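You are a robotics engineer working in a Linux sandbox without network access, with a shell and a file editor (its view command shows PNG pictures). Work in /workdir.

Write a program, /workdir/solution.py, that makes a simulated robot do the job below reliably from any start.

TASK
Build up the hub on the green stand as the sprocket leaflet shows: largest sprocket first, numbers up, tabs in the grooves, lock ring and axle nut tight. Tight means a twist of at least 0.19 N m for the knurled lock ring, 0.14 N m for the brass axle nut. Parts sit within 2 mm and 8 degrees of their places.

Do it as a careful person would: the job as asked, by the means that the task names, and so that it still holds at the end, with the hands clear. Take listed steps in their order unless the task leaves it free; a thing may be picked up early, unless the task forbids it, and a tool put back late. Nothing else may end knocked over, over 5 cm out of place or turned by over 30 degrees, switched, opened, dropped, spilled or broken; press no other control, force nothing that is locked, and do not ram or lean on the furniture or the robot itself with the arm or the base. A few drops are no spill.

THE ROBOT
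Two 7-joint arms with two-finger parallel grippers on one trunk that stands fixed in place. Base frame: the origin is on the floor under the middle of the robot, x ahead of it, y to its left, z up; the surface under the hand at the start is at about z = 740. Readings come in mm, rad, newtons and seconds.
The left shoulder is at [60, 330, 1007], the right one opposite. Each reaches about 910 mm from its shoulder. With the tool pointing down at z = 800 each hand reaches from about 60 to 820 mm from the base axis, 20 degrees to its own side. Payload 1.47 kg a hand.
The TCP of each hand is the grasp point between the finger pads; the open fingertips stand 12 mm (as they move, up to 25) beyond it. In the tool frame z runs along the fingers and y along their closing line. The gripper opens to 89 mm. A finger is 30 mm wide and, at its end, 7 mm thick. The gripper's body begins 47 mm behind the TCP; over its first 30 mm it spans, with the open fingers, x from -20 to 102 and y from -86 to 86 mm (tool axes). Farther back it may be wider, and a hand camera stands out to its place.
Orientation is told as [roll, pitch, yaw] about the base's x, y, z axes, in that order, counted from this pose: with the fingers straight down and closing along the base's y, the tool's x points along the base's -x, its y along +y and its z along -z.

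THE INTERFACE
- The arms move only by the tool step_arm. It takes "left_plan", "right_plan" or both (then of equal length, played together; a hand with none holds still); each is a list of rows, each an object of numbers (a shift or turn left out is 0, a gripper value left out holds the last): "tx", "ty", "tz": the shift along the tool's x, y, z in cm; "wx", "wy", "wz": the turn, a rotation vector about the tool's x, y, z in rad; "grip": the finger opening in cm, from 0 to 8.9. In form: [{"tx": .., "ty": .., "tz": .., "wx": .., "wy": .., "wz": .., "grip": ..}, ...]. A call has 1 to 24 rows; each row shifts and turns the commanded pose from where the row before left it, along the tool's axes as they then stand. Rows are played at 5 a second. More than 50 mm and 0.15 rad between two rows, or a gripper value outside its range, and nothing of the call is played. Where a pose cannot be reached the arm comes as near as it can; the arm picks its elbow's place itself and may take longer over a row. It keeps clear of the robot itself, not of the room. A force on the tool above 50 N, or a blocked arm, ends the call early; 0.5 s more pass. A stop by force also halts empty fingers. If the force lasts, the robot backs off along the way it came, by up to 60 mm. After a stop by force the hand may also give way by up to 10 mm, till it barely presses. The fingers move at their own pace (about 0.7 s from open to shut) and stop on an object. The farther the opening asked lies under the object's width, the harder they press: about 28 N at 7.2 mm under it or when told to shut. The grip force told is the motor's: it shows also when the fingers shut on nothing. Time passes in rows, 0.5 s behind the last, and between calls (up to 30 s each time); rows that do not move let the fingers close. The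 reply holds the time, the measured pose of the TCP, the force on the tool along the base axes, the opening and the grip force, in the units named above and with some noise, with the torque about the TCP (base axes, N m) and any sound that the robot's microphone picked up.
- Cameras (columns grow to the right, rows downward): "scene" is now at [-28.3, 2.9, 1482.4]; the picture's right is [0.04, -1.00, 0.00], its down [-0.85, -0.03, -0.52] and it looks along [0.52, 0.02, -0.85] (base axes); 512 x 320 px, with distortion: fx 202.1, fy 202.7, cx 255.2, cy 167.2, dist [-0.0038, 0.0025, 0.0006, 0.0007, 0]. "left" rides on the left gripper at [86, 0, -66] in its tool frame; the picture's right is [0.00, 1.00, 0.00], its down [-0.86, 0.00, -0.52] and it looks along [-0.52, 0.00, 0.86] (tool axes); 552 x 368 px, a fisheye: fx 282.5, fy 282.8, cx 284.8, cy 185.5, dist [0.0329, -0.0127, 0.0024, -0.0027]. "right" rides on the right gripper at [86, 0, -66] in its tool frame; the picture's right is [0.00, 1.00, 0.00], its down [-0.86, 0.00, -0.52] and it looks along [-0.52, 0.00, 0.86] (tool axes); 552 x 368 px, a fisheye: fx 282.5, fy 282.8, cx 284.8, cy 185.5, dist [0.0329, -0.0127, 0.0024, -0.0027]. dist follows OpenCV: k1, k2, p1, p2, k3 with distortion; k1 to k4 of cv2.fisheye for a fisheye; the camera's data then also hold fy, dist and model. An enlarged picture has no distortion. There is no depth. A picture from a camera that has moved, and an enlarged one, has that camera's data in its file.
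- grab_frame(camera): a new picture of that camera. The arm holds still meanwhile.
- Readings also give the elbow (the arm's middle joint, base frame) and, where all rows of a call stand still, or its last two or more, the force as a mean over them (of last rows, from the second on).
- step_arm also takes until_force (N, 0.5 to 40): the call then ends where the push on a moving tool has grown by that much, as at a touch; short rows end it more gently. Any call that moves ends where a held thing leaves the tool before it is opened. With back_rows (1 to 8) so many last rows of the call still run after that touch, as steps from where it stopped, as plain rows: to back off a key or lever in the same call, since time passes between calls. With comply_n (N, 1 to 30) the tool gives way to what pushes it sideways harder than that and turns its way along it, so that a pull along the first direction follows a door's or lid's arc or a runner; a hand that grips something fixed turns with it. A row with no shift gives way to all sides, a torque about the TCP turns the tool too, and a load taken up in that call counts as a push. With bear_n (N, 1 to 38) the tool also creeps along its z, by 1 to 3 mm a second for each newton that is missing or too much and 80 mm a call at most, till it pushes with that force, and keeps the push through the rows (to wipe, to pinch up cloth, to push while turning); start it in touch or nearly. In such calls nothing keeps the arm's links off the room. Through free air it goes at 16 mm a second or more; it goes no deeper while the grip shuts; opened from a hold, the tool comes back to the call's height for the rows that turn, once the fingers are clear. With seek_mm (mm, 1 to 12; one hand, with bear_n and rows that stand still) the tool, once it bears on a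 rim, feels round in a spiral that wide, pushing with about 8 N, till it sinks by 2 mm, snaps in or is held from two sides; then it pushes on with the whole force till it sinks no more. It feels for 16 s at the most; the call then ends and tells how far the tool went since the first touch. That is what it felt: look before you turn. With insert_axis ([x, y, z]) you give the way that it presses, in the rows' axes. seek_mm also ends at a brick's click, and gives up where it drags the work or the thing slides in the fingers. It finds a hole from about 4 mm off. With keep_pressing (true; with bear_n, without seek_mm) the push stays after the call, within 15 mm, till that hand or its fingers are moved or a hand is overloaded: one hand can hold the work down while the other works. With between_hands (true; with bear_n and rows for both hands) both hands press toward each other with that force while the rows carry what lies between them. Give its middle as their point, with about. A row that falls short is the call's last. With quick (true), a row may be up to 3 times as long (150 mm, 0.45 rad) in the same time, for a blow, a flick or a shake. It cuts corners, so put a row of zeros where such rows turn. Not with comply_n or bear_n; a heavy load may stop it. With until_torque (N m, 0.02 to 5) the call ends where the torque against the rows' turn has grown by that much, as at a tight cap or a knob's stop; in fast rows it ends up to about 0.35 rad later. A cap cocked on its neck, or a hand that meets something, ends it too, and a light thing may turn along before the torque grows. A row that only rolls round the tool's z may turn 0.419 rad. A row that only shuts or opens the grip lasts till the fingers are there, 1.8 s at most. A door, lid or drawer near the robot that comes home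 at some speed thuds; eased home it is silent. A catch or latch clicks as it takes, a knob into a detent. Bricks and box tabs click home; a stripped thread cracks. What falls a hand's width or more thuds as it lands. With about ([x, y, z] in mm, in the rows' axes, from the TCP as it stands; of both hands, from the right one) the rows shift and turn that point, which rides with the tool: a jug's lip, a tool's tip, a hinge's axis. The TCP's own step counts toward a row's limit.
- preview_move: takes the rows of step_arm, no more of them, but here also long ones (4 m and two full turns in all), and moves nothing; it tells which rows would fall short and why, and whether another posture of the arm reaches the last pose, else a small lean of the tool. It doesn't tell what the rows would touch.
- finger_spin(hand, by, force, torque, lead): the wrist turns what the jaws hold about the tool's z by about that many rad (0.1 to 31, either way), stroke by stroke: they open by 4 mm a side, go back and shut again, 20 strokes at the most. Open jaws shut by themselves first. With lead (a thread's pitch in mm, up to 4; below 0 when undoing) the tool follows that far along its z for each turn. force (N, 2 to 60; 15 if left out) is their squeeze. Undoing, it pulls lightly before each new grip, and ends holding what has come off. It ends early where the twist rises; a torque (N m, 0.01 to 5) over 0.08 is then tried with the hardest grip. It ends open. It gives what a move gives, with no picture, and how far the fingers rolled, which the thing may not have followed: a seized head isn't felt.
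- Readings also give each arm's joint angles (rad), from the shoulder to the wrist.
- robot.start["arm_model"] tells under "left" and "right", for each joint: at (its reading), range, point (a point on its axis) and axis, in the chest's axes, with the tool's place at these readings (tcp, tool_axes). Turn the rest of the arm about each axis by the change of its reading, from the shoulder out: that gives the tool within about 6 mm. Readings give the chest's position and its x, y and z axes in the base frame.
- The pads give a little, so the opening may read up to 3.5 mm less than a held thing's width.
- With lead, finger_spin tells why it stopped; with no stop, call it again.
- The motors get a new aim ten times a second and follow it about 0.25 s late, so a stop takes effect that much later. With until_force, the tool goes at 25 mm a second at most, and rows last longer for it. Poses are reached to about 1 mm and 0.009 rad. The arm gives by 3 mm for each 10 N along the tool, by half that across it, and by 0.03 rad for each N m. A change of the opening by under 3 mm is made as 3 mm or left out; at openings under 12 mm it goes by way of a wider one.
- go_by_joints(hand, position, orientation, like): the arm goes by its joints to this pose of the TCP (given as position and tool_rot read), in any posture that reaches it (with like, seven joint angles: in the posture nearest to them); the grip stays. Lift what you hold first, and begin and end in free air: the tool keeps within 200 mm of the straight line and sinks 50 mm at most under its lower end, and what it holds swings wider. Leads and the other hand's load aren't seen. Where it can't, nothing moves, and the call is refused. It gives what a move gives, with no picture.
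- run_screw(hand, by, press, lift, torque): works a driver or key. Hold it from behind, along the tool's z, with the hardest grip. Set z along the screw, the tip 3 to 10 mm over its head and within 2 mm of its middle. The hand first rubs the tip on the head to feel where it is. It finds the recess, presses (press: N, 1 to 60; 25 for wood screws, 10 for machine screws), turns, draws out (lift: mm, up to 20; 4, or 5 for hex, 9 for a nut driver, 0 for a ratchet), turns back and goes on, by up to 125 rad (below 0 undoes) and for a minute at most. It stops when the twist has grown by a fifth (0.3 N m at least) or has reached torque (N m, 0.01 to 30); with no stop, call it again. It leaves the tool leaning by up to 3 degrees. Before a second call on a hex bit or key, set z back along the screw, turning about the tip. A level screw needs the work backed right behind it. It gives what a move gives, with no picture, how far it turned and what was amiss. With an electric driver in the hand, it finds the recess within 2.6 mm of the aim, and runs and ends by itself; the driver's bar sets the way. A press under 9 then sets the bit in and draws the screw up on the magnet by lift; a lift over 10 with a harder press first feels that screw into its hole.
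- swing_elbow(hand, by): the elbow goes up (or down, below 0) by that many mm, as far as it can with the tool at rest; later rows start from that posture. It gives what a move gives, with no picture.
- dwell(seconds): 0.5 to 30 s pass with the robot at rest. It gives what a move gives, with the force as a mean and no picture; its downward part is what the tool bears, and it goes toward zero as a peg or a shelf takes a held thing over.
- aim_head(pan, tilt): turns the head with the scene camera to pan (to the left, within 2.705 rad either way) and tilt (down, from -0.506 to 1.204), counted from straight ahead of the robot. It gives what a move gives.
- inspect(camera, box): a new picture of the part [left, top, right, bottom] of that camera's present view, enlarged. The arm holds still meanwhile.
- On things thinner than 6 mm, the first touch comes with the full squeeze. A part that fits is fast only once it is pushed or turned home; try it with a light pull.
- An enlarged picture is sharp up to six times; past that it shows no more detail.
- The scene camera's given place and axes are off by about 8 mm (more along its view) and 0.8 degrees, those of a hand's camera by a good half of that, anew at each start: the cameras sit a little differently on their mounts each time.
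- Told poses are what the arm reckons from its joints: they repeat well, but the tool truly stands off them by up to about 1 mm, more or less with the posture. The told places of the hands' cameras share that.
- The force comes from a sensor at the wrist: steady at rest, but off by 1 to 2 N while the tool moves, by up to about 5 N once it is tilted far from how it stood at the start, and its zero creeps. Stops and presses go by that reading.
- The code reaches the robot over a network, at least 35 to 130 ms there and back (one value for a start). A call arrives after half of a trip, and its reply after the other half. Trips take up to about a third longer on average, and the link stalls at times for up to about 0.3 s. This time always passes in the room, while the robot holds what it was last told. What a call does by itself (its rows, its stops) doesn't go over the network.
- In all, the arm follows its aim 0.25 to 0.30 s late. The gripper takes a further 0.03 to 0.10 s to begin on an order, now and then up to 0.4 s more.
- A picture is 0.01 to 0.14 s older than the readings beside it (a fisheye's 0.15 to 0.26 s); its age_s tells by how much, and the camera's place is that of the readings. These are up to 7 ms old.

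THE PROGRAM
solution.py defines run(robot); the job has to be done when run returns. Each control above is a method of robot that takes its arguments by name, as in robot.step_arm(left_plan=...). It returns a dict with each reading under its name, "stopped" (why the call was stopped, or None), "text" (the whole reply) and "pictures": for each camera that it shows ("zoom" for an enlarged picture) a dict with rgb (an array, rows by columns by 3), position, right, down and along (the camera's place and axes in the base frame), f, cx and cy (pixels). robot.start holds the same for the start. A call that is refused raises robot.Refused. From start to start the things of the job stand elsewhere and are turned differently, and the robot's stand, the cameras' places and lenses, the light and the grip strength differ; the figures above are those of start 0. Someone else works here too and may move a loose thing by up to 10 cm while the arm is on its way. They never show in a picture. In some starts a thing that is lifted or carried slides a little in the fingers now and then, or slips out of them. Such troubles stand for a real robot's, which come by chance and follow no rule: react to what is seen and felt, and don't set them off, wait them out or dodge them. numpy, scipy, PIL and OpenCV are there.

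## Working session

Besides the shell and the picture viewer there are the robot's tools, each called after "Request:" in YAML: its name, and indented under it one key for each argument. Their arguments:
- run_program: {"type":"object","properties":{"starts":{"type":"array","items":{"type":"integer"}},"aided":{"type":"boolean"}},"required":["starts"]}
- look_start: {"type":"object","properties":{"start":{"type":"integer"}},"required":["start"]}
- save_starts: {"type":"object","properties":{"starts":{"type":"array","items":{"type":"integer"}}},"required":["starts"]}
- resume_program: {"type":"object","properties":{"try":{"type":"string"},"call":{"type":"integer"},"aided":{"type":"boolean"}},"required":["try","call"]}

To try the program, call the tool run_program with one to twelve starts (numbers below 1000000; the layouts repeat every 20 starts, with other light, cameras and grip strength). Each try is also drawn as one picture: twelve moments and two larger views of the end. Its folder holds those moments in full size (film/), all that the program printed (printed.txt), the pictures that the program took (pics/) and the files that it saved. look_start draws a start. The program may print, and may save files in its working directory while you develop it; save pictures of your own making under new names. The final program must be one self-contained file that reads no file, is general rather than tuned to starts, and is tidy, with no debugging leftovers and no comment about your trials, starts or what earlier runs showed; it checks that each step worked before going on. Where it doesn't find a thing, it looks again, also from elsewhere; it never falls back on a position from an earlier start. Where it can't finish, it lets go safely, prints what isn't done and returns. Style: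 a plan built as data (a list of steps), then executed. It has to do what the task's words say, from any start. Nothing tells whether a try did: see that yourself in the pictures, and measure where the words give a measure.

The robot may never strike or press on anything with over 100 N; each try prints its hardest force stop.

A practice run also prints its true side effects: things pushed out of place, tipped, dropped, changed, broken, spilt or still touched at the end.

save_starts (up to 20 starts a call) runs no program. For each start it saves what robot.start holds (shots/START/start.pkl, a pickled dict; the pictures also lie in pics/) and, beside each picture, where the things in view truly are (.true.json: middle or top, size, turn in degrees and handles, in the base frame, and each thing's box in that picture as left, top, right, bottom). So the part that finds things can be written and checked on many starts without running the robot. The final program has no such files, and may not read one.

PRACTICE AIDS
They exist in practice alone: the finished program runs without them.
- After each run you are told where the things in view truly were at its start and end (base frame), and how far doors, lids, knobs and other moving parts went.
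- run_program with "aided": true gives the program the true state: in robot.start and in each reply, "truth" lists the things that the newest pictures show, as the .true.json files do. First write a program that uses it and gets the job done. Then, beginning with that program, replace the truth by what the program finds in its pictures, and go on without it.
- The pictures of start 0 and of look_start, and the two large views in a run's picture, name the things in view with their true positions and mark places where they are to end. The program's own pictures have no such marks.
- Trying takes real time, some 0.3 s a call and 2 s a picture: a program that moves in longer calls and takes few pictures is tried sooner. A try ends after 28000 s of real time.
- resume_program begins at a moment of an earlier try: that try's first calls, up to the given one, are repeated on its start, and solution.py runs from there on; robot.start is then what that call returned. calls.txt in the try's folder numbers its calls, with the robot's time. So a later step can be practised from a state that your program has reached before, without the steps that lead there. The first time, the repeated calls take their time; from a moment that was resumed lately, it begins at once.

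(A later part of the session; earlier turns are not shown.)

View /tmp/a.png

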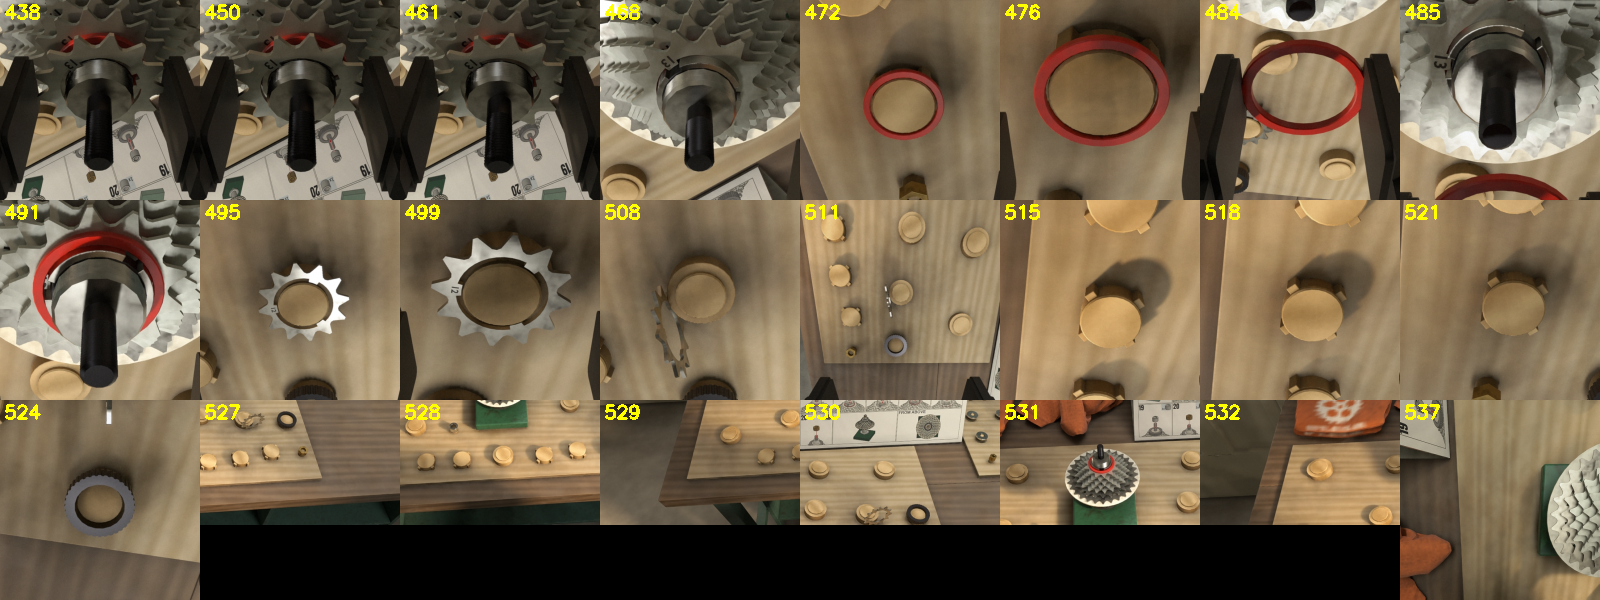

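View /tmp/b.png

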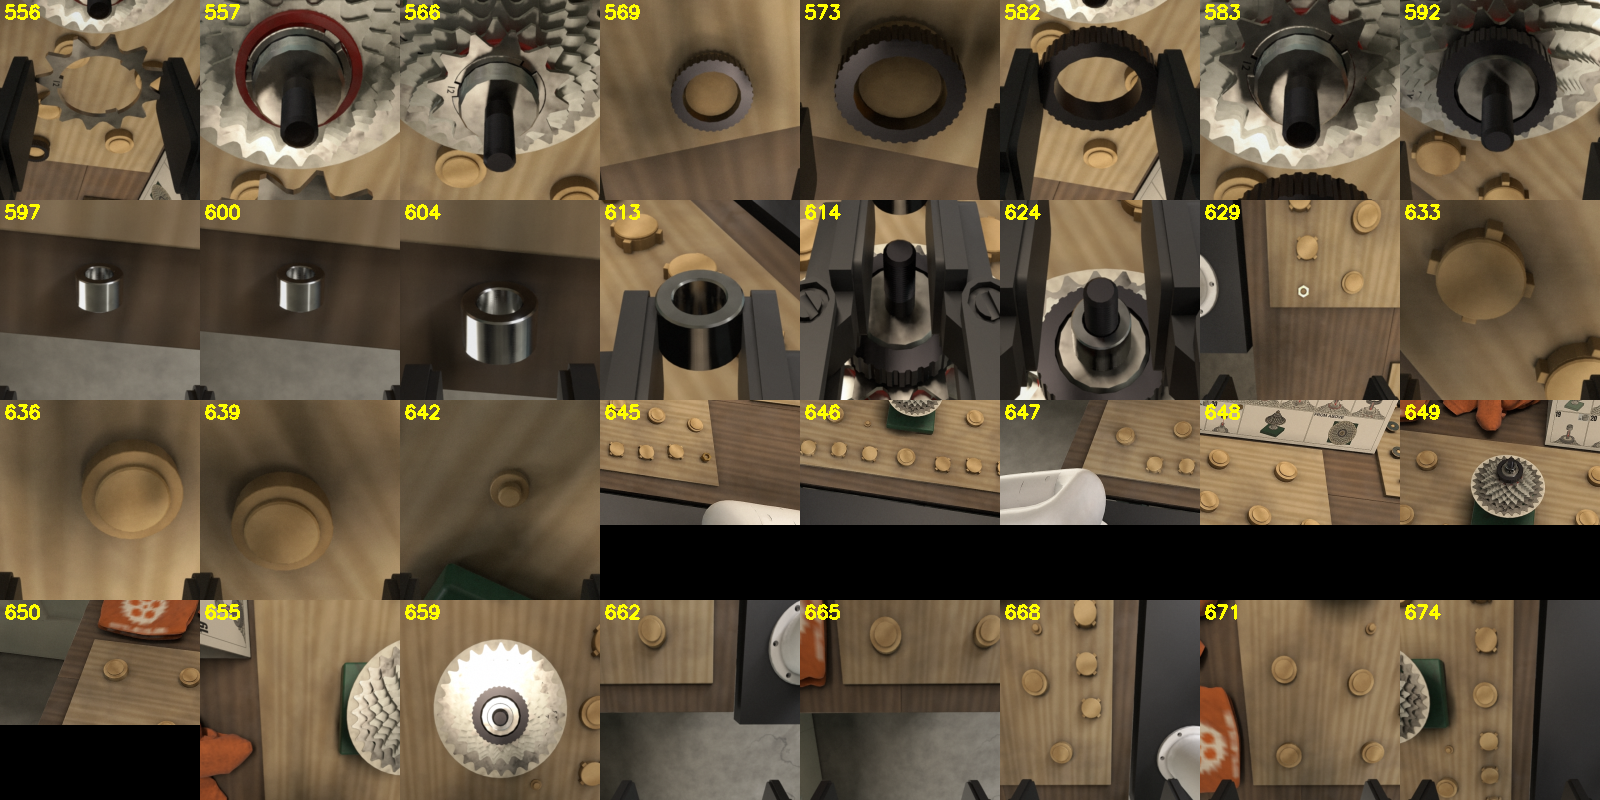

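```bash
cd /workdir && wc -l src/*.py && cat src/g_*.py
```

```text
  101 src/a_head.py
  164 src/b_shapes.py
  164 src/c_vision.py
  241 src/d_robot.py
  195 src/e_parts.py
  163 src/f_find.py
  915 src/g_job.py
 1943 total


# ---------------------------------------------------------------- the job

HOVER, CLOSE = 65.0, 25.0   # how far back from a grasp the hand takes its two looks
ATTEMPTS = 32
CERTAIN = 1.0               # the score of a place where a part has just been
GENTLE, CREEP = 1.2, 0.4    # N and mm a row: a touch that does not swing a thin part in the fingers


def likeliest_axis(pecks):
    """Where to try next after pecks (x, y, height) that landed on a shaft's rim. Its axis is near
    where it was seen, not just where they were and, if the rim is bevelled, nearer to the deeper ones."""
    spots = np.mgrid[-2.5:2.55:0.1, -2.5:2.55:0.1].reshape(2, -1).T
    apart = np.linalg.norm(spots[:, None] - pecks[:, :2], axis=2)
    cost = 5 * np.log(1 + (spots ** 2).sum(1) / 1.2) - 2 * np.log(1 - 0.8 * np.exp(-(apart / 0.35) ** 2)).sum(1)
    out, up = (values - values.mean(-1, keepdims=True) for values in (np.minimum(apart, 2), pecks[:, 2]))
    bevel = np.clip(out @ up / ((out ** 2).sum(1) + 0.1), 0, 1)
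    cost += ((up - bevel[:, None] * out) ** 2).sum(1) / 0.35 ** 2
    return spots[cost.argmin()]


def off_grooves(place):
    """By how much the tabs of a sprocket at this place on the hub miss the grooves."""
    return abs(wrap(place.yaw, 2 * math.pi / 3))


def natural_heading(tool):
    """The heading at which a hand that leans like this has the most reach to spare."""
    return math.pi / 2 - 0.3 * tool.R[2, 0]


@dataclass
class Hold:
    arm: Arm
    kind: Kind
    grasp: Grasp
    part: Pose      # in the tool frame
    origin: Pose    # where the part was taken from
    reversed: bool  # its number faces away from the hand
    yaw: float = 0  # the part's turn on the hub
    tries: int = 0


class Job:
    def __init__(self, robot, plan):
        self.link, self.plan, self.done = Link(robot), plan, 0
        self.head = Head(self.link)
        self.arms = [Arm(self.link, "left"), Arm(self.link, "right")]
        self.hub, self.hubs = None, {}      # as last seen, and as each arm reckons it
        self.bench, self.head_error = None, np.zeros(3)
        self.sightings = []                 # in the order in which they are to be tried
        self.obstacles = []                 # empty pegs and whatever the fingers have met, as columns
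        self.places = []                    # of the fitted parts, in the hub's frame
        self.tried = []                     # the tool's poses at the picks of this step
        self.working, self.hold, self.tightened = self.arms[0], None, None

    # ---- getting about

    def safe_height(self, tool):
        """The tool's height at which the hand, and what it holds, pass over the axle."""
        return self.hub.p[2] + AXLE_TOP + 20 - (hand_points(18) @ tool.R[2]).min()

    def route(self, start, goal):
        """Up, across and down to the goal."""
        if math.dist(goal.p[:2], start.p[:2]) < 30 and angle_between(start, goal) < 0.3:
            return [goal.at_height(max(goal.p[2], start.p[2])), goal]
        height = max(self.safe_height(start), self.safe_height(goal))
        return [pose.at_height(max(height, pose.p[2])) for pose in (start, goal)] + [goal]

    def travel(self, arm, goal, opening=None):
        """Goes to the goal with the other arm out of the way, from a fresh posture if need be."""
        if self.working is not arm:
            self.park()
        self.working = arm
        if not arm.follows(*self.route(arm.aim, goal)):
            note("UNFOLD", arm.name, goal.p, arm.heading(goal), arm.reading("joint angles"))
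            arm.feel(arm.aim.at_height(max(arm.aim.p[2] + 5, self.safe_height(arm.aim) + 70)), 12, step=5)
            arm.unfold()
            if not arm.follows(*self.route(arm.aim, goal)):
                arm.missed.append(goal)
                raise OutOfReach(f"the {arm.name} arm cannot get there")
        arm.move(*self.route(arm.aim, goal), step=30 if self.hold else 45, opening=opening)

    def park(self):
        self.travel(self.working, self.working.parking)

    # ---- the hub

    def locate_stand(self):
        for aim in (None, (0.0, 1.0), (0.5, 0.95), (-0.5, 0.95), (0.0, 0.7)):
            if aim:
                self.head.aim(*aim)
            stand = find_stand(self.head.look())
            if stand is not None:
                return stand
        raise Trouble("the green stand is not to be seen")

    def measure_hub(self, arm):
        """Measures the hub as this arm reckons places, from another side if need be."""
        shape = hub_shape()
        for heading in (1.57, 2.4, 3.14):
            axes, pose = tool_axes(arm.side * heading), self.hub
            if not self.hubs:
                self.travel(arm, Pose(pose.p + 110 * UP, axes))
                pose, support = find_hub(arm.look(pose([0, 0, -15]), 80), shape, pose, 45, range(-15, 16, 5))
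                if support < 0.5:
                    continue
            self.travel(arm, Pose(pose.p + 70 * UP, axes))
            view = arm.look(pose([0, 0, -10]), 45)
            pose, support = refine([(view, shape)], search(view, shape, pose, 4), [3, 3, 3, 0, 0, 0.05])
            if support > 0.5:
                self.hub = self.hubs[arm] = pose
                return
        raise Trouble("the hub is not seen clearly")

    def prepare(self):
        for arm in self.arms:
            arm.unfold()
        stand = self.locate_stand()
        self.hub = self.bench = level(stand - STAND_TOP * UP)
        tiles = self.head_tiles()
        for arm in self.arms:
            self.travel(arm, Pose(self.hub.p + [-60, arm.side * 60, 130], tool_axes(arm.side * math.pi / 2)))
            arm.calibrate()
            self.measure_hub(arm)
        self.bench, self.head_error = self.hub, (stand - self.hub.p) * [1, 1, 0]
        self.survey(tiles)

    def stack(self, count):
        """The first parts of the plan in their places, as tubes in the hub's frame."""
        return [(0, step.kind.radius, step.seat, step.top) for step in self.plan[:count]]

    def bulk(self, count):
        """The hub with so many parts on, as tubes in its frame."""
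        return [(0, 29, STAND_TOP, SHOULDER)] + HUB_COLUMNS + self.stack(count)

    def assembly_shape(self):
        """The hub with the parts that are on it."""
        stack = self.stack(self.done)
        shapes = [unhidden(posed(step.kind.shape, place), HUB_COLUMNS + stack[k + 1:])
                  for k, (step, place) in enumerate(zip(self.plan, self.places))] + [unhidden(hub_shape(), stack)]
        return lambda eye: joined(*[shape(eye) for shape in shapes])

    # ---- finding parts

    def head_tiles(self):
        """Enlarged views from the head that together cover the board."""
        corners = [[(x + i * 260, y + j * 350, BOARD) for i in (0, 1) for j in (0, 1)]
                   for x in (-250, -10) for y in (-500, -170, 160)]
        views = [self.head.look(self.bench(tile) + self.head_error) for tile in corners]
        return [view for view in views if view]

    def view_of(self, place, radius):
        """A view from straight above a place on the board, in a list that is empty if no hand gets there."""
        for arm in sorted(self.arms, key=lambda arm: -arm.side * place[1]):
            for heading in (1.57, 2.4, 3.14, 0.8):
                axes = tool_axes(arm.side * heading, 0.25)
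                tool = Pose(place - axes @ CAMERA_MOUNT.p, axes).at_height(self.hub.p[2] + 85)
                if arm.reaches(tool):
                    with suppress(OutOfReach):
                        self.travel(arm, tool, opening=89)
                        return [arm.look(np.append(place[:2], self.hub.p[2] + BOARD + 8), radius)]
        return []

    def spot(self, views, middle, height, half, cell, lost=None):
        """Sightings of the parts that are still to be fitted, at this height round the middle."""
        if not views:
            return []
        for view in views:
            for _, radius, low, high in self.bulk(self.done):
                if high > height:
                    view.hide(self.hub(np.vstack([arc(radius, z, spacing=4)[0] for z in (max(low, height), high)])))
        chart = Map(views, level([*middle[:2], self.hub.p[2] + height]), half, cell)
        sightings = spot_parts(chart, [step.kind for step in self.plan[self.done:]], lost)
        return [sighting for sighting in sightings if self.bench.inv(sighting.pose.p)[0] < BOARD_HIGH[0]]

    def survey(self, tiles=None):
        """Looks for all parts with the head, and with a hand where the hub hides the board from it."""
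        if not tiles:
            self.park()
            tiles = self.head_tiles()
        for view in tiles:
            view.camera = view.camera + -self.head_error
        behind = self.hub.p * (1 + 105 / np.linalg.norm(self.hub.p[:2]))
        self.sightings = (self.spot(tiles, self.bench.p, BOARD + 13, (240, 490), 0.7)
                          + self.spot(self.view_of(behind, 110), behind, BOARD + 13, 110, 0.5))
        self.sort_sightings()

    def sort_sightings(self):
        """Keeps those of the parts still to be fitted: the clearest first, and like parts from left to right."""
        pending = [step.kind for step in self.plan[self.done:]]
        self.sightings = [sighting for sighting in self.sightings if sighting.kind in pending]
        self.sightings.sort(key=lambda s: (-min(s.score, 0.6), -s.pose.p[1]) if s.kind is SPACER else (-s.score, 0))

    def off_axis(self, place):
        return math.dist(place[:2], self.hub.p[:2])

    def look_round(self, kind, places):
        """Looks from above for a lost part round these places, and puts what is new there first.
        Near the hub it looks on the stack, and under it from all sides."""
        known, seen = [s for s in self.sighted(kind) if s.score > 0.6], []
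        if any(self.off_axis(place) < 110 for place in places):
            top = min(self.plan[self.done].seat, BODY_TOP) + kind.height
            seen = self.spot(self.view_of(self.hub.p, 110), self.hub.p, top, 65 + kind.radius, 0.5, kind)
            seen = [s for s in seen if self.off_axis(s.pose.p) < GUARD.radius]
            places = [place for place in places if self.off_axis(place) >= 110]
            places += [self.bench(polar(125, angle)) for angle in spins(4)]
        for place in places:
            views = self.view_of(place, 140)
            for top in kind.tops:
                seen += self.spot(views, place, top, 140 + kind.radius / 2, 0.6, kind)
        fresh = []
        for sighting in sorted(seen, key=lambda s: -s.score):
            if sighting.kind is kind and not any(sighting.near(other, 15) for other in known + fresh):
                self.forget(sighting)
                fresh.append(sighting)
        self.sightings = fresh + self.sightings
        note("round", kind.name, *[f'{s.score:.2f}{s.pose.p.round()}' for s in self.sighted(kind)[:5]])

    def sighted(self, kind):
        return [sighting for sighting in self.sightings if sighting.kind is kind]

    def remember(self, kind, pose, view=None):
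        """Notes where a part has just been seen or put, as the first place to look for it."""
        self.sightings.insert(0, Sighting(kind, pose, CERTAIN, view))

    def forget(self, sighting):
        self.sightings = [s for s in self.sightings if s.kind is not sighting.kind or not s.near(sighting, 15)]

    def look_closely(self, sighting):
        """A sighting from where the hand would go in, of a part that stands on its peg, lies flat or leans."""
        kind, guess = sighting.kind, level(sighting.pose.p)
        choice = self.choose_grasp(kind, sighting.pose, self.done)
        if not choice:
            return Sighting(kind, guess, 0.0)
        arm, grasp, _ = choice
        self.travel(arm, self.way_in(sighting.pose * grasp.tool, grasp, HOVER), opening=min(89, grasp.opening + 20))
        view = arm.look(guess.p, kind.radius + 28)
        rises = (0, -5, 5) if self.on_stack(guess) else [self.hub.p[2] + top - guess.p[2] for top in kind.tops]
        guesses = [along_sight(view, guess, rise) for rise in rises]
        fits = [fit_part(view, kind, start, 26) for start in guesses]
        for tilt in kind.tilts:
            if best_of(fits)[1] < (0.7 if tilt < 0.2 or kind is SLEEVE else 0.75):
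                fits += [fit_part(view, kind, start, 26, tilt) for start in guesses]
        pose, support = best_of(fits)
        note("look", kind.name, pose.p, pose.yaw, pose.tilt, support)
        return Sighting(kind, pose, support, view)

    def first_look(self, sighting):
        """The close sighting of a part, or None if it is not there. A doubtful one gets another look."""
        found = self.look_closely(sighting)
        if found.score > 0.42 and (found.score < 0.57 or found.pose.tilt > 0.2 or not found.near(sighting, 20)):
            found = self.look_closely(found)
        return found if found.score > 0.57 else None

    def with_side_told(self, sighting):
        """Looks for a sprocket's number, from straight above if the close view does not show it."""
        kind, pose = sighting.kind, sighting.pose
        if not kind.keyed or shows_number(sighting.view, kind, pose):
            return sighting
        views = self.view_of(pose.p, kind.radius + 15)
        return sighting if any(shows_number(view, kind, pose) for view in views) else upside_down(sighting)

    def find(self, kind):
        """A close sighting of the part. Where it is not as it was seen, the search grows ever wider."""
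        last = [sighting.pose.p for sighting in self.sighted(kind)[:1]]
        everywhere = [self.bench([x, y, BOARD]) for y in range(400, -401, -200) for x in (-150, 60)]
        searches = [(lambda: None, 1), (lambda: self.look_round(kind, last), 4),
                    (self.survey, 3), (lambda: self.look_round(kind, everywhere), 8)]
        duds = []
        for look, tries in searches:
            look()
            for sighting in [s for s in self.sighted(kind) if not any(s.near(dud, 8) for dud in duds)][:tries]:
                self.forget(sighting)
                found = sighting if sighting.view else self.first_look(sighting)
                if found:
                    return self.with_side_told(found)
                duds.append(sighting)
        raise Missing(f"the {kind.name} is nowhere to be seen within reach")

    # ---- choosing a grasp

    def loose_things(self):
        """The parts still on the board and the other obstacles there, as columns."""
        pending = [step.kind for step in self.plan[self.done:]]
        parts = [s for kind in dict.fromkeys(pending) for rank, s in enumerate(self.sighted(kind))
                 if s.score > 0.45 or rank < pending.count(kind) - bool(self.hold and self.hold.kind is kind)]
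        return self.obstacles + [(*s.pose.p[:2], s.kind.radius, 0, s.pose.p[2]) for s in parts]
< truncated lines 299-624 >
...(AXLE_TOP + 10)
        away = (self.hub.p - tool(CAMERA_MOUNT.p)) * [1, 1, 0]
        distance = np.linalg.norm(away)
        return tool + away / distance * (self.hold.kind.radius + 4) if distance > 40 else tool

    def look_at_held(self):
        """Looks how the part lies in the fingers."""
        hold, arm, kind = self.hold, self.hold.arm, self.hold.kind
        expected = arm.pose * hold.part
        view = arm.look(expected.p, kind.radius + 10)
        shape = unhidden(kind.shape, HUB_COLUMNS, self.hubs[arm].inv * expected)
        pose, support = refine([(view, shape)], expected, leeway(kind, 2, 0.05 if kind is SLEEVE else 1, 0.03))
        if support < 0.8:
            slid = self.fit_slid(view, shape, expected)
            if slid[1] > support + (0.12 if support > 0.55 else 0):
                pose, support = slid
        note("held", (arm.pose.inv * pose).p - hold.part.p, rotvec((arm.pose.inv * pose).R @ hold.part.R.T) * 57.3, support)
        if support < 0.4:
            raise Trouble(f"the {kind.name} is not seen in the fingers")
        hold.part = arm.pose.inv * pose

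    def fit_slid(self, view, shape, expected):
        """The pose of a held part that has slid, swung about the closing line or twisted, and how well it fits."""
        kind, axis = self.hold.kind, expected.R.T @ self.hold.arm.pose.R[:, 1]
        swings = [Pose(R=turn(*angle * axis)) for angle in np.arange(-0.4, 0.41, 0.05)]
        guesses = [expected * Pose([0, 0, rise]) for rise in (0, -3, -6, 3)]
        fits = [refine([(view, shape)], search(view, shape, guess, 10, swings), leeway(kind, 3, 3, 0.1))
                for guess in guesses]
        if best_of(fits)[1] < 0.65 and kind.corners:
            fits += [fit_part(view, kind, guess, 10, tilt, shape) for guess in guesses for tilt in (0, 0.15, 0.3)]
        pose, support = best_of(fits)
        alike = [pose * spin for spin in yawed(kind.fitting_turns)]
        return min(alike, key=lambda other: angle_between(other, expected)), support

    def look_at_hub(self):
        """Finds the hub's axis from the very place from which the held part was seen."""
        arm, kind = self.hold.arm, self.hold.kind
        hub, (x, y, z) = self.hubs[arm], self.underside()
        cover = (kind.bore - 0.5, kind.radius + 1, z, z + kind.height)
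        shape = unhidden(unhidden(hub_top_shape, HUB_COLUMNS + self.stack(self.done)), [cover], Pose([-x, -y, 0]))
        view = arm.look(hub([0, 0, 18]), 28)
        starts = hub, search(view, shape, hub, 8)
        pose, support = best_of(refine([(view, shape)], start, [1, 1, 0, 0, 0, 0], (4, 3, 2, 2)) for start in starts)
        note("hub", pose.p - self.bench.p, support)
        if support < 0.55:
            whole, clear = find_hub(arm.look(hub.p, 130), self.assembly_shape(), hub, 110, [0])
            note("whole hub", whole.p - hub.p, whole.yaw - hub.yaw, clear)
            if clear < 0.4:
                raise Trouble("the hub is not seen clearly")
            if math.dist(whole.p, hub.p) > 4:
                self.hub, self.hubs = whole, {each: whole * hub.inv * old for each, old in self.hubs.items()}
                raise Trouble("the hub is not where it was")
        if support > 0.55 or math.dist(pose.p, hub.p) < 1.5:
            self.hub = self.hubs[arm] = pose

    def line_up(self, step):
        """Brings the held part over the mouth of its shaft."""
        arm = self.hold.arm
        self.choose_turn()
        self.travel(arm, self.viewpoint())
        self.look_at_held()
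        self.look_at_hub()
        lowest = AXLE_TOP + 8 if step.mouth == AXLE_TOP else THREAD_TOP + 4
        arm.move(self.viewpoint(), self.over_hub(AXLE_TOP + 10), self.over_hub(lowest), step=12)

    def feel_axle(self):
        """Sets the held part's face on the axle: the height felt tells how far off it is along the line of sight."""
        hold, arm = self.hold, self.hold.arm
        aside = 5.5 * np.cross((self.hubs[arm].R.T @ arm.aim.R)[:, 1], UP)[:2]
        arm.move(self.over_hub(AXLE_TOP + 6, aside))
        if not self.feel(self.over_hub(AXLE_TOP - 7, aside), GENTLE, CREEP):
            raise Trouble("the axle is not felt where it should be")
        error, part = self.underside()[2] - AXLE_TOP, arm.pose * hold.part
        note("axle", self.underside())
        ray = part.p - arm.pose(arm.mount.p)
        hold.part = arm.pose.inv * (part + ray * (np.clip(error, -0.6, 0.2) - error) / ray[2])
        arm.move(arm.aim + 2.5 * UP, self.over_hub(AXLE_TOP + 2.5))

    def feel_rim(self, step):
        """The height of the grooved body's rim, felt with the sprocket's tabs beside the grooves."""
        self.hold.arm.move(self.over_hub(THREAD_TOP + 4, twist=0.15))
        self.feel(self.over_hub(step.mouth - 3, twist=0.15), GENTLE, CREEP)
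        height = self.underside()[2]
        note("rim", self.underside())
        if abs(height - step.mouth) > 2:
            raise Trouble("the hub's rim is not felt where it should be")
        self.hold.arm.move(self.over_hub(height + 1.5, twist=0.15), self.over_hub(height + 1.5))
        return height

    def enter(self, step):
        """Brings the held part onto its shaft, pecking round the mouth till it goes on."""
        self.line_up(step)
        arm, catch = self.hold.arm, min(3, (step.mouth - step.seat) / 2)
        rim = self.feel_rim(step) if catch < 2 else step.mouth
        if step.mouth == AXLE_TOP:
            self.feel_axle()
        shift, twist, pecks = (0, 0), 0.0, []
        while len(pecks) < 30:
            self.feel(self.over_hub(max(step.seat - 1.5, rim - 5), shift, twist), GENTLE, CREEP)
            *place, height = self.underside()
            note("peck", np.array(shift), twist, self.underside())
            if height < rim - catch:
                self.hold.yaw += twist
                return
            pecks.append([*place, min(height, rim + 0.5)])
            if len(pecks) % 5 == 3:
                self.look_at_held()
            shift, hover = likeliest_axis(np.array(pecks)), max(height + 0.8, rim + 1.5)
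            twist = 0.012 * (len(pecks) % 3 - 1) if len(pecks) > 7 and step.kind.keyed else 0.0
            arm.move(arm.aim + (hover - height) * UP, self.over_hub(hover, shift, twist))
        raise Trouble(f"the {step.kind.name} does not go onto the hub")

    def lowest(self, step):
        """How low the held part gets before it is home, or the hand stands on the stack or the axle."""
        x, y, z = (self.hubs[self.hold.arm].inv * self.hold.arm.pose)(hand_points(self.hold.grasp.width)).T
        floor = np.select([np.hypot(x, y) < 7, np.hypot(x, y) < GUARD.radius + 3], [AXLE_TOP, step.seat], BOARD)
        return max(step.seat, self.underside()[2] - (z - floor).min())

    def slide_on(self, step):
        """Lowers the part till it or the hand comes to rest, easing it where it rubs."""
        self.enter(step)
        lowest = self.lowest(step)
        for _ in range(5):
            if self.underside()[2] < lowest + 1.5:
                break
            self.feel(self.over_hub(lowest - 0.5, self.underside()[:2]), 2.5, step=1.2)
            note("down", self.underside(), step.seat, lowest)
        if self.underside()[2] > max(lowest + 4, step.mouth - 6 if step.kind is SLEEVE else lowest):
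            raise Trouble(f"the {step.kind.name} jams on the hub")
        self.let_go()

    def screw_on(self, step):
        """Runs the part down its thread till it is tight; takes it off again if that comes too soon or never."""
        self.enter(step)
        self.feel(self.over_hub(step.seat - 1, self.underside()[:2]), 3, step=1)
        note("thread", self.underside(), step.seat)
        arm, turns = self.hold.arm, self.underside()[2] - step.seat
        made, stopped = arm.spin(turns + 4, torque=step.torque)
        if "torque asked" not in (stopped or "") or made < turns - 2:
            arm.spin(-made - 1.5)
            arm.grip(self.hold.grasp.width - 8)
            raise Trouble(f"the {step.kind.name} does not run home on its thread")
        self.tightened = step
        self.let_go()

    # ---- checking

    def seen_on_hub(self, step):
        """A sighting of the part wherever it has stayed on its shaft or hangs round the axle, or None."""
        arm, kind = self.working, step.kind
        hub, span = self.hubs[arm], step.mouth - step.seat
        view = arm.look(hub([0, 0, step.top + span / 2]), kind.radius + 8 + span / 3)

        def fit(top, tilt, spread):
            place = Pose([0, 0, top])
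            shape = unhidden(kind.shape, HUB_COLUMNS, place)
            pose, support = fit_part(view, kind, hub * place, spread, tilt, shape)
            if support <= 0.45:
                return pose, support
            return refine([(view, shape)], pose, leeway(kind, 1, 1, 0.1), (3, 2, 2))

        pose, support = fit(step.top, 0, 2)
        higher = [(step.top + rise, tilt, 2) for rise in np.arange(2, span + 13, 4) for tilt in (0, 0.2)]
        hanging = [(THREAD_TOP + kind.height + rise - 11 * tilt, tilt, kind.bore - 3)
                   for tilt in np.arange(0, 1.1, 0.15) for rise in (-2, 2) if step.mouth < AXLE_TOP]
        for guesses in higher, hanging:
            if support < 0.6:
                pose, support = best_of([(pose, support)] + [fit(*guess) for guess in guesses])
        if kind.keyed and pose.p[2] < hub.p[2] - 2:     # the hub hides the tabs, which can only be in its grooves
            alike = [pose * spin for spin in yawed(spins(kind.corners))]
            pose = min(alike, key=lambda other: off_grooves(hub.inv * other))
        note("seat", kind.name, (hub.inv * pose).p - [0, 0, step.top], pose.tilt * 57.3, (hub.inv * pose).yaw * 57.3, support)
        return Sighting(kind, pose, support, view) if support > 0.53 else None

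    def is_home(self, step, sighting):
        place = self.hubs[self.working].inv * sighting.pose
        askew = step.kind.keyed and off_grooves(place) > 0.08
        loose = step.torque and self.tightened is not step
        return -3 < place.p[2] - step.top < 1.4 and place.tilt < 0.07 and not askew and not loose

    def check(self, step):
        """Whether the part is home, as seen from where the hand is or else from its usual side.
        A part that sits badly on the hub is noted, so that it is picked up again."""
        arm, sighting = self.working, None
        for elsewhere in (False, True):
            if elsewhere:
                self.travel(arm, Pose(self.hub.p + 75 * UP, tool_axes(arm.side * math.pi / 2)), opening=89)
            sighting = self.seen_on_hub(step) or sighting
            if sighting:
                self.forget(sighting)
                if self.is_home(step, sighting):
                    self.places.append(level([0, 0, step.top], (self.hub.inv * sighting.pose).yaw))
                    return True
        if sighting:
            self.remember(step.kind, sighting.pose, sighting.view)
        return False

    # ---- the plan

    def back_off(self):
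        """Gets the hand clear after a trouble, with the part if it still has it and that comes along."""
        arm = self.working
        clear = arm.aim.at_height(max(arm.aim.p[2] + 5, self.safe_height(arm.aim)))
        if self.hold and self.gripping() and not arm.feel(clear, 12, step=5):
            return
        self.hold = None
        arm.grip(min(89, arm.opening + 8))
        arm.feel(clear, 12, step=5)

    def attempt(self, action, *arguments):
        """What the action returns, or None if it runs into a trouble that another try may get round."""
        try:
            return action(*arguments)
        except Missing:
            raise
        except Trouble as trouble:
            note("TROUBLE", trouble)
            print(f"trying again: {trouble}")
            self.back_off()
            return None

    def put_on(self, step):
        """Takes the part, anew if this hold on it has failed twice, and puts it on the hub."""
        if self.hold and self.hold.tries > 1:
            self.hold.tries = 0
            if self.hold.kind.thin and self.on_peg(self.hold.kind, self.hold.origin):
                self.put_back()
            else:
                self.put_down(self.free_spots())
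        if not self.hold:
            self.take(self.find(step.kind))
        if self.hold:
            self.hold.tries += 1
            if self.hold.reversed:
                self.turn_over()
            if self.hold.reversed:
                raise Trouble(f"the number of the {step.kind.name} is not seen")
            (self.screw_on if step.torque else self.slide_on)(step)

    def trace(self, kind, place):
        """Looks for a part that has left the hand at this place, unless it is known where it is."""
        if all(sighting.score < CERTAIN for sighting in self.sighted(kind)):
            self.look_round(kind, [place])

    def review(self, step):
        """Whether the part that has left the hand is home. If it is not on the hub, it is looked for."""
        place = self.working.pose.p
        if self.off_axis(place) < 90 and self.check(step):
            return True
        self.trace(step.kind, place)
        return False

    def fit(self, step):
        """Carries out one step of the plan and checks it, trying again where it goes wrong."""
        self.tried.clear()
        for arm in self.arms:
            arm.missed.clear()
        for _ in range(ATTEMPTS):
            self.attempt(self.put_on, step)
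            if not self.hold and self.attempt(self.review, step):
                return
        raise Trouble(f"the {step.kind.name} did not get home")

    def make_room(self):
        """Sees to it that the sleeve can still be reached once the sprockets are on."""
        with suppress(Missing):
            for _ in range(ATTEMPTS):
                if self.attempt(self.clear_sleeve):
                    return
                if not self.hold:
                    self.attempt(self.trace, SLEEVE, self.working.pose.p)
        if self.hold:
            raise Trouble("the sleeve cannot be set aside")

    def withdraw(self):
        """Sets down whatever is still held and takes the hand out of the way."""
        with suppress(Trouble):
            if self.hold:
                self.attempt(self.put_back)
            if self.hub:
                self.attempt(self.park)

    def carry_out(self):
        try:
            self.prepare()
            self.make_room()
            for step in self.plan:
                note("=====", self.done, step.kind.name)
                self.fit(step)
                self.done += 1
                self.sort_sightings()
            print("the hub is built up, with the lock ring and the axle nut tight")
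        except Trouble as trouble:
            note("GIVING UP", trouble)
            print(f"giving up: {trouble}")
            print("not fitted:", ", ".join(step.kind.name for step in self.plan[self.done:]))
        self.withdraw()


def run(robot):
    Job(robot, build_plan()).carry_out()
```

```bash
cd /workdir && cat src/f_*.py
```

```text
# ---------------------------------------------------------------- finding the parts

@dataclass(eq=False)
class Sighting:
    kind: Kind
    pose: Pose
    score: float
    view: View = None   # the hand's close view, if the pose comes from one
    reversed: bool = False

    @property
    def shape(self):
        return posed(self.kind.shape, Pose(R=np.diag([1, -1, 1]))) if self.reversed else self.kind.shape

    def near(self, other, distance):
        return math.dist(self.pose.p[:2], other.pose.p[:2]) < distance


def find_stand(view):
    """The middle of the green stand's top, or None."""
    chart = Map([view], level([500, 0, 762]), (330, 520), 2.0)
    red, green, blue = np.log(cv2.GaussianBlur(chart.rgb, (0, 0), 1.0) + 12).transpose(2, 0, 1)
    mask = ((green - red > 0.15) & (green - blue > 0.08)).astype(np.uint8)
    mask = cv2.morphologyEx(mask, cv2.MORPH_CLOSE, np.ones((5, 5)))
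    best, stand = 45.0, None
    for contour in cv2.findContours(mask, cv2.RETR_EXTERNAL, cv2.CHAIN_APPROX_NONE)[0]:
        centre, size, _ = cv2.minAreaRect(contour)
        miss = np.abs(np.multiply(size, chart.cell) - 113).sum()
        if miss < best:
            best, stand = miss, chart.pose(*centre).p
    return stand


def find_hub(view, shape, guess, reach, rises):
    """The hub's pose within reach of the guess, and how well it fits."""
    fits = []
    for rise in rises:
        pose = guess + rise * UP
        for spread, count in ((reach, 6), (15, 6), (5, 60)):
            yaws = spins(count, -math.pi / 3, 2 * math.pi / 3)
            pose = search(view, shape, level(pose.p, guess.yaw), spread, yawed(yaws))
        fits.append(refine([(view, shape)], pose, [4, 4, 4 if len(rises) > 1 else 0, 0, 0, 0.05]))
    return best_of(fits)


def ring_mean(chart, image, inner, outer):
    n = int(outer / chart.cell) + 1
    radius = np.hypot(*np.meshgrid(*[np.arange(-n, n + 1) * chart.cell] * 2))
    ring = ((radius >= inner) & (radius <= outer)).astype(np.float32)
    return cv2.filter2D(image, -1, ring / ring.sum())


def tinge(chart, kind):
    """For each place in the map, how well its colour suits the part: from 0.4 to 1."""
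    tone = np.log(chart.rgb + 12)
    if not kind.tint:
        return np.ones(tone.shape[:2])
    colour = ring_mean(chart, tone, *kind.face) - ring_mean(chart, tone, kind.face[1] + 5, kind.face[1] + 10)
    red, green, blue = colour.transpose(2, 0, 1)
    return 0.4 + 0.6 * kind.tint(red - green, red - blue)


def stances(kind, tilt, count):
    """The ways in which the part may lean by this much, each in `count` turns that tell its outline apart."""
    middle = Pose([0, 0, -kind.height / 2])
    falls = spins(1 if tilt == 0 else 16 if tilt < 1 else 36)
    count *= 2 if kind is GUARD else 1
    turns = yawed(spins(count, period=2 * math.pi / kind.corners) if kind.corners else [0.0])
    return [middle * Pose(R=turn(tilt * math.cos(fall), tilt * math.sin(fall))) * middle.inv * spin
            for fall in falls for spin in turns]


def wobbles(angle):
    """Small turns about all axes."""
    return [Pose(R=turn(x, y, z / 2)) for x, y, z in product((0, -angle, angle), repeat=3)]


def evidence(shape, eye):
    """A shape that shows only a few straight edges fits many things, so it counts for less."""
    return min(1.0, len(shape(eye)[0]) / 180) ** 0.5


def spot_parts(chart, kinds, lost=None):
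    """Places in the map that may hold the parts; the lost one may also lean. Parts on top of each
    other are allowed for, but a small part counts less inside a clearly seen large one."""
    free, sightings = np.ones(chart.rgb.shape[:2], np.float32), []
    for kind in sorted(dict.fromkeys(kinds), key=lambda k: (-k.radius, k is LOCK_RING)):
        outline = kind.shape(1e4 * UP)
        shapes = [(stance.yaw, posed(lambda eye: outline, stance)) for stance in stances(kind, 0, 6)]
        if kind is lost:
            shapes += [(stance.yaw, posed(kind.shape, stance))
                       for tilt in kind.tilts for stance in stances(kind, tilt, 6)]
        scores, yaws = np.zeros_like(free), np.zeros_like(free)
        for yaw, shape in shapes:
            match = chart.match(shape) * evidence(shape, chart.eye)
            yaws[match > scores], scores = yaw, np.maximum(scores, match)
        scores *= (0.6 + 0.4 * free) * tinge(chart, kind)
        for rank in range(kinds.count(kind) + 3):
            _, score, _, (column, row) = cv2.minMaxLoc(scores)
            cv2.circle(scores, (column, row), int(kind.radius / chart.cell), 0, -1)
            if score > 0.22:
                pose = level(chart.pose(column, row).p, chart.plane.yaw + yaws[row, column])
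                sightings.append(Sighting(kind, pose, score))
            if score > 0.35 and rank < kinds.count(kind):
                cv2.circle(free, (column, row), int(kind.radius / chart.cell), 0, -1)
    return sightings


def along_sight(view, pose, rise):
    """The pose, moved along the line of sight till it is so much higher."""
    ray = pose.p - view.camera.p
    return pose + ray * rise / ray[2]


def leeway(kind, shift, rise, tilt):
    return [shift, shift, rise, tilt, tilt, 0.05 * bool(kind.corners)]


def fit_part(view, kind, guess, spread, tilt=0.0, shape=None):
    """The pose of a part that lies near the guess and leans by about this much, and how well it fits."""
    shape, ways, fits = shape or kind.shape, stances(kind, tilt, 10), []
    for variants in [[way] for way in ways] if kind is SLEEVE else [ways]:
        pose = search(view, shape, guess, spread, variants)
        for angle in (0.1, 0.07, 0.04) if tilt > 0.25 and kind.thin else ():
            pose = search(view, shape, pose, 3, wobbles(angle))
        if kind.keyed:
            pose = search(view, shape, pose, 1.5, yawed(spins(kind.corners)))
        pose, support = refine([(view, shape)], pose, leeway(kind, 3, 2, 0.15 if tilt else 0.02))
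        if tilt and support > 0.4:
            pose, support = refine([(view, shape)], pose, leeway(kind, 3, 2, 0.15))
        fits.append((pose, support * evidence(kind.shape, pose.inv(view.camera.p))))
    pose, support = best_of(fits)
    if kind is SPACER:      # a plain ring also fits the sprockets' bores
        chart = Map([view], pose, 32, 0.5)
        support *= min(1.0, 1.5 * tinge(chart, kind)[tuple(chart.half)])
    return pose, support


def ink(view, kind, pose):
    """How much dark print there is at the place of a sprocket's number, as a share of the metal's brightness."""
    inner, outer = kind.face
    chart = Map([view], pose * Pose([-(inner + outer) / 2, 0, 0]), 6, 0.15)
    grey = cv2.GaussianBlur(chart.rgb.mean(2), (0, 0), 1.2)
    metal = cv2.morphologyEx(grey, cv2.MORPH_CLOSE, np.ones((15, 15)))
    middle, rows, columns = chart.half[0], *(int(share * (outer - inner) / chart.cell) for share in (0.7, 0.5))
    dark = (metal - grey) / (metal + 10)
    return dark[middle - rows:middle + rows + 1, middle - columns:middle + columns + 1].mean()


def shows_number(view, kind, guess):
    pose, _ = refine([(view, kind.shape)], search(view, kind.shape, guess, 4), leeway(kind, 2, 2, 0.02))
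    return max(ink(view, kind, pose * spin) for spin in yawed(spins(3))) > 0.07


def upside_down(sighting):
    """The sighting of a sprocket that shows no number, with its outline fitted as a mirror image."""
    kind, view = sighting.kind, sighting.view
    back = Sighting(kind, sighting.pose, sighting.score, view, reversed=True)
    start = search(view, back.shape, back.pose, 1.5, yawed(spins(2 * kind.corners)))
    back.pose, _ = refine([(view, back.shape)], start, leeway(kind, 1, 1, 0.02))
    return back
```

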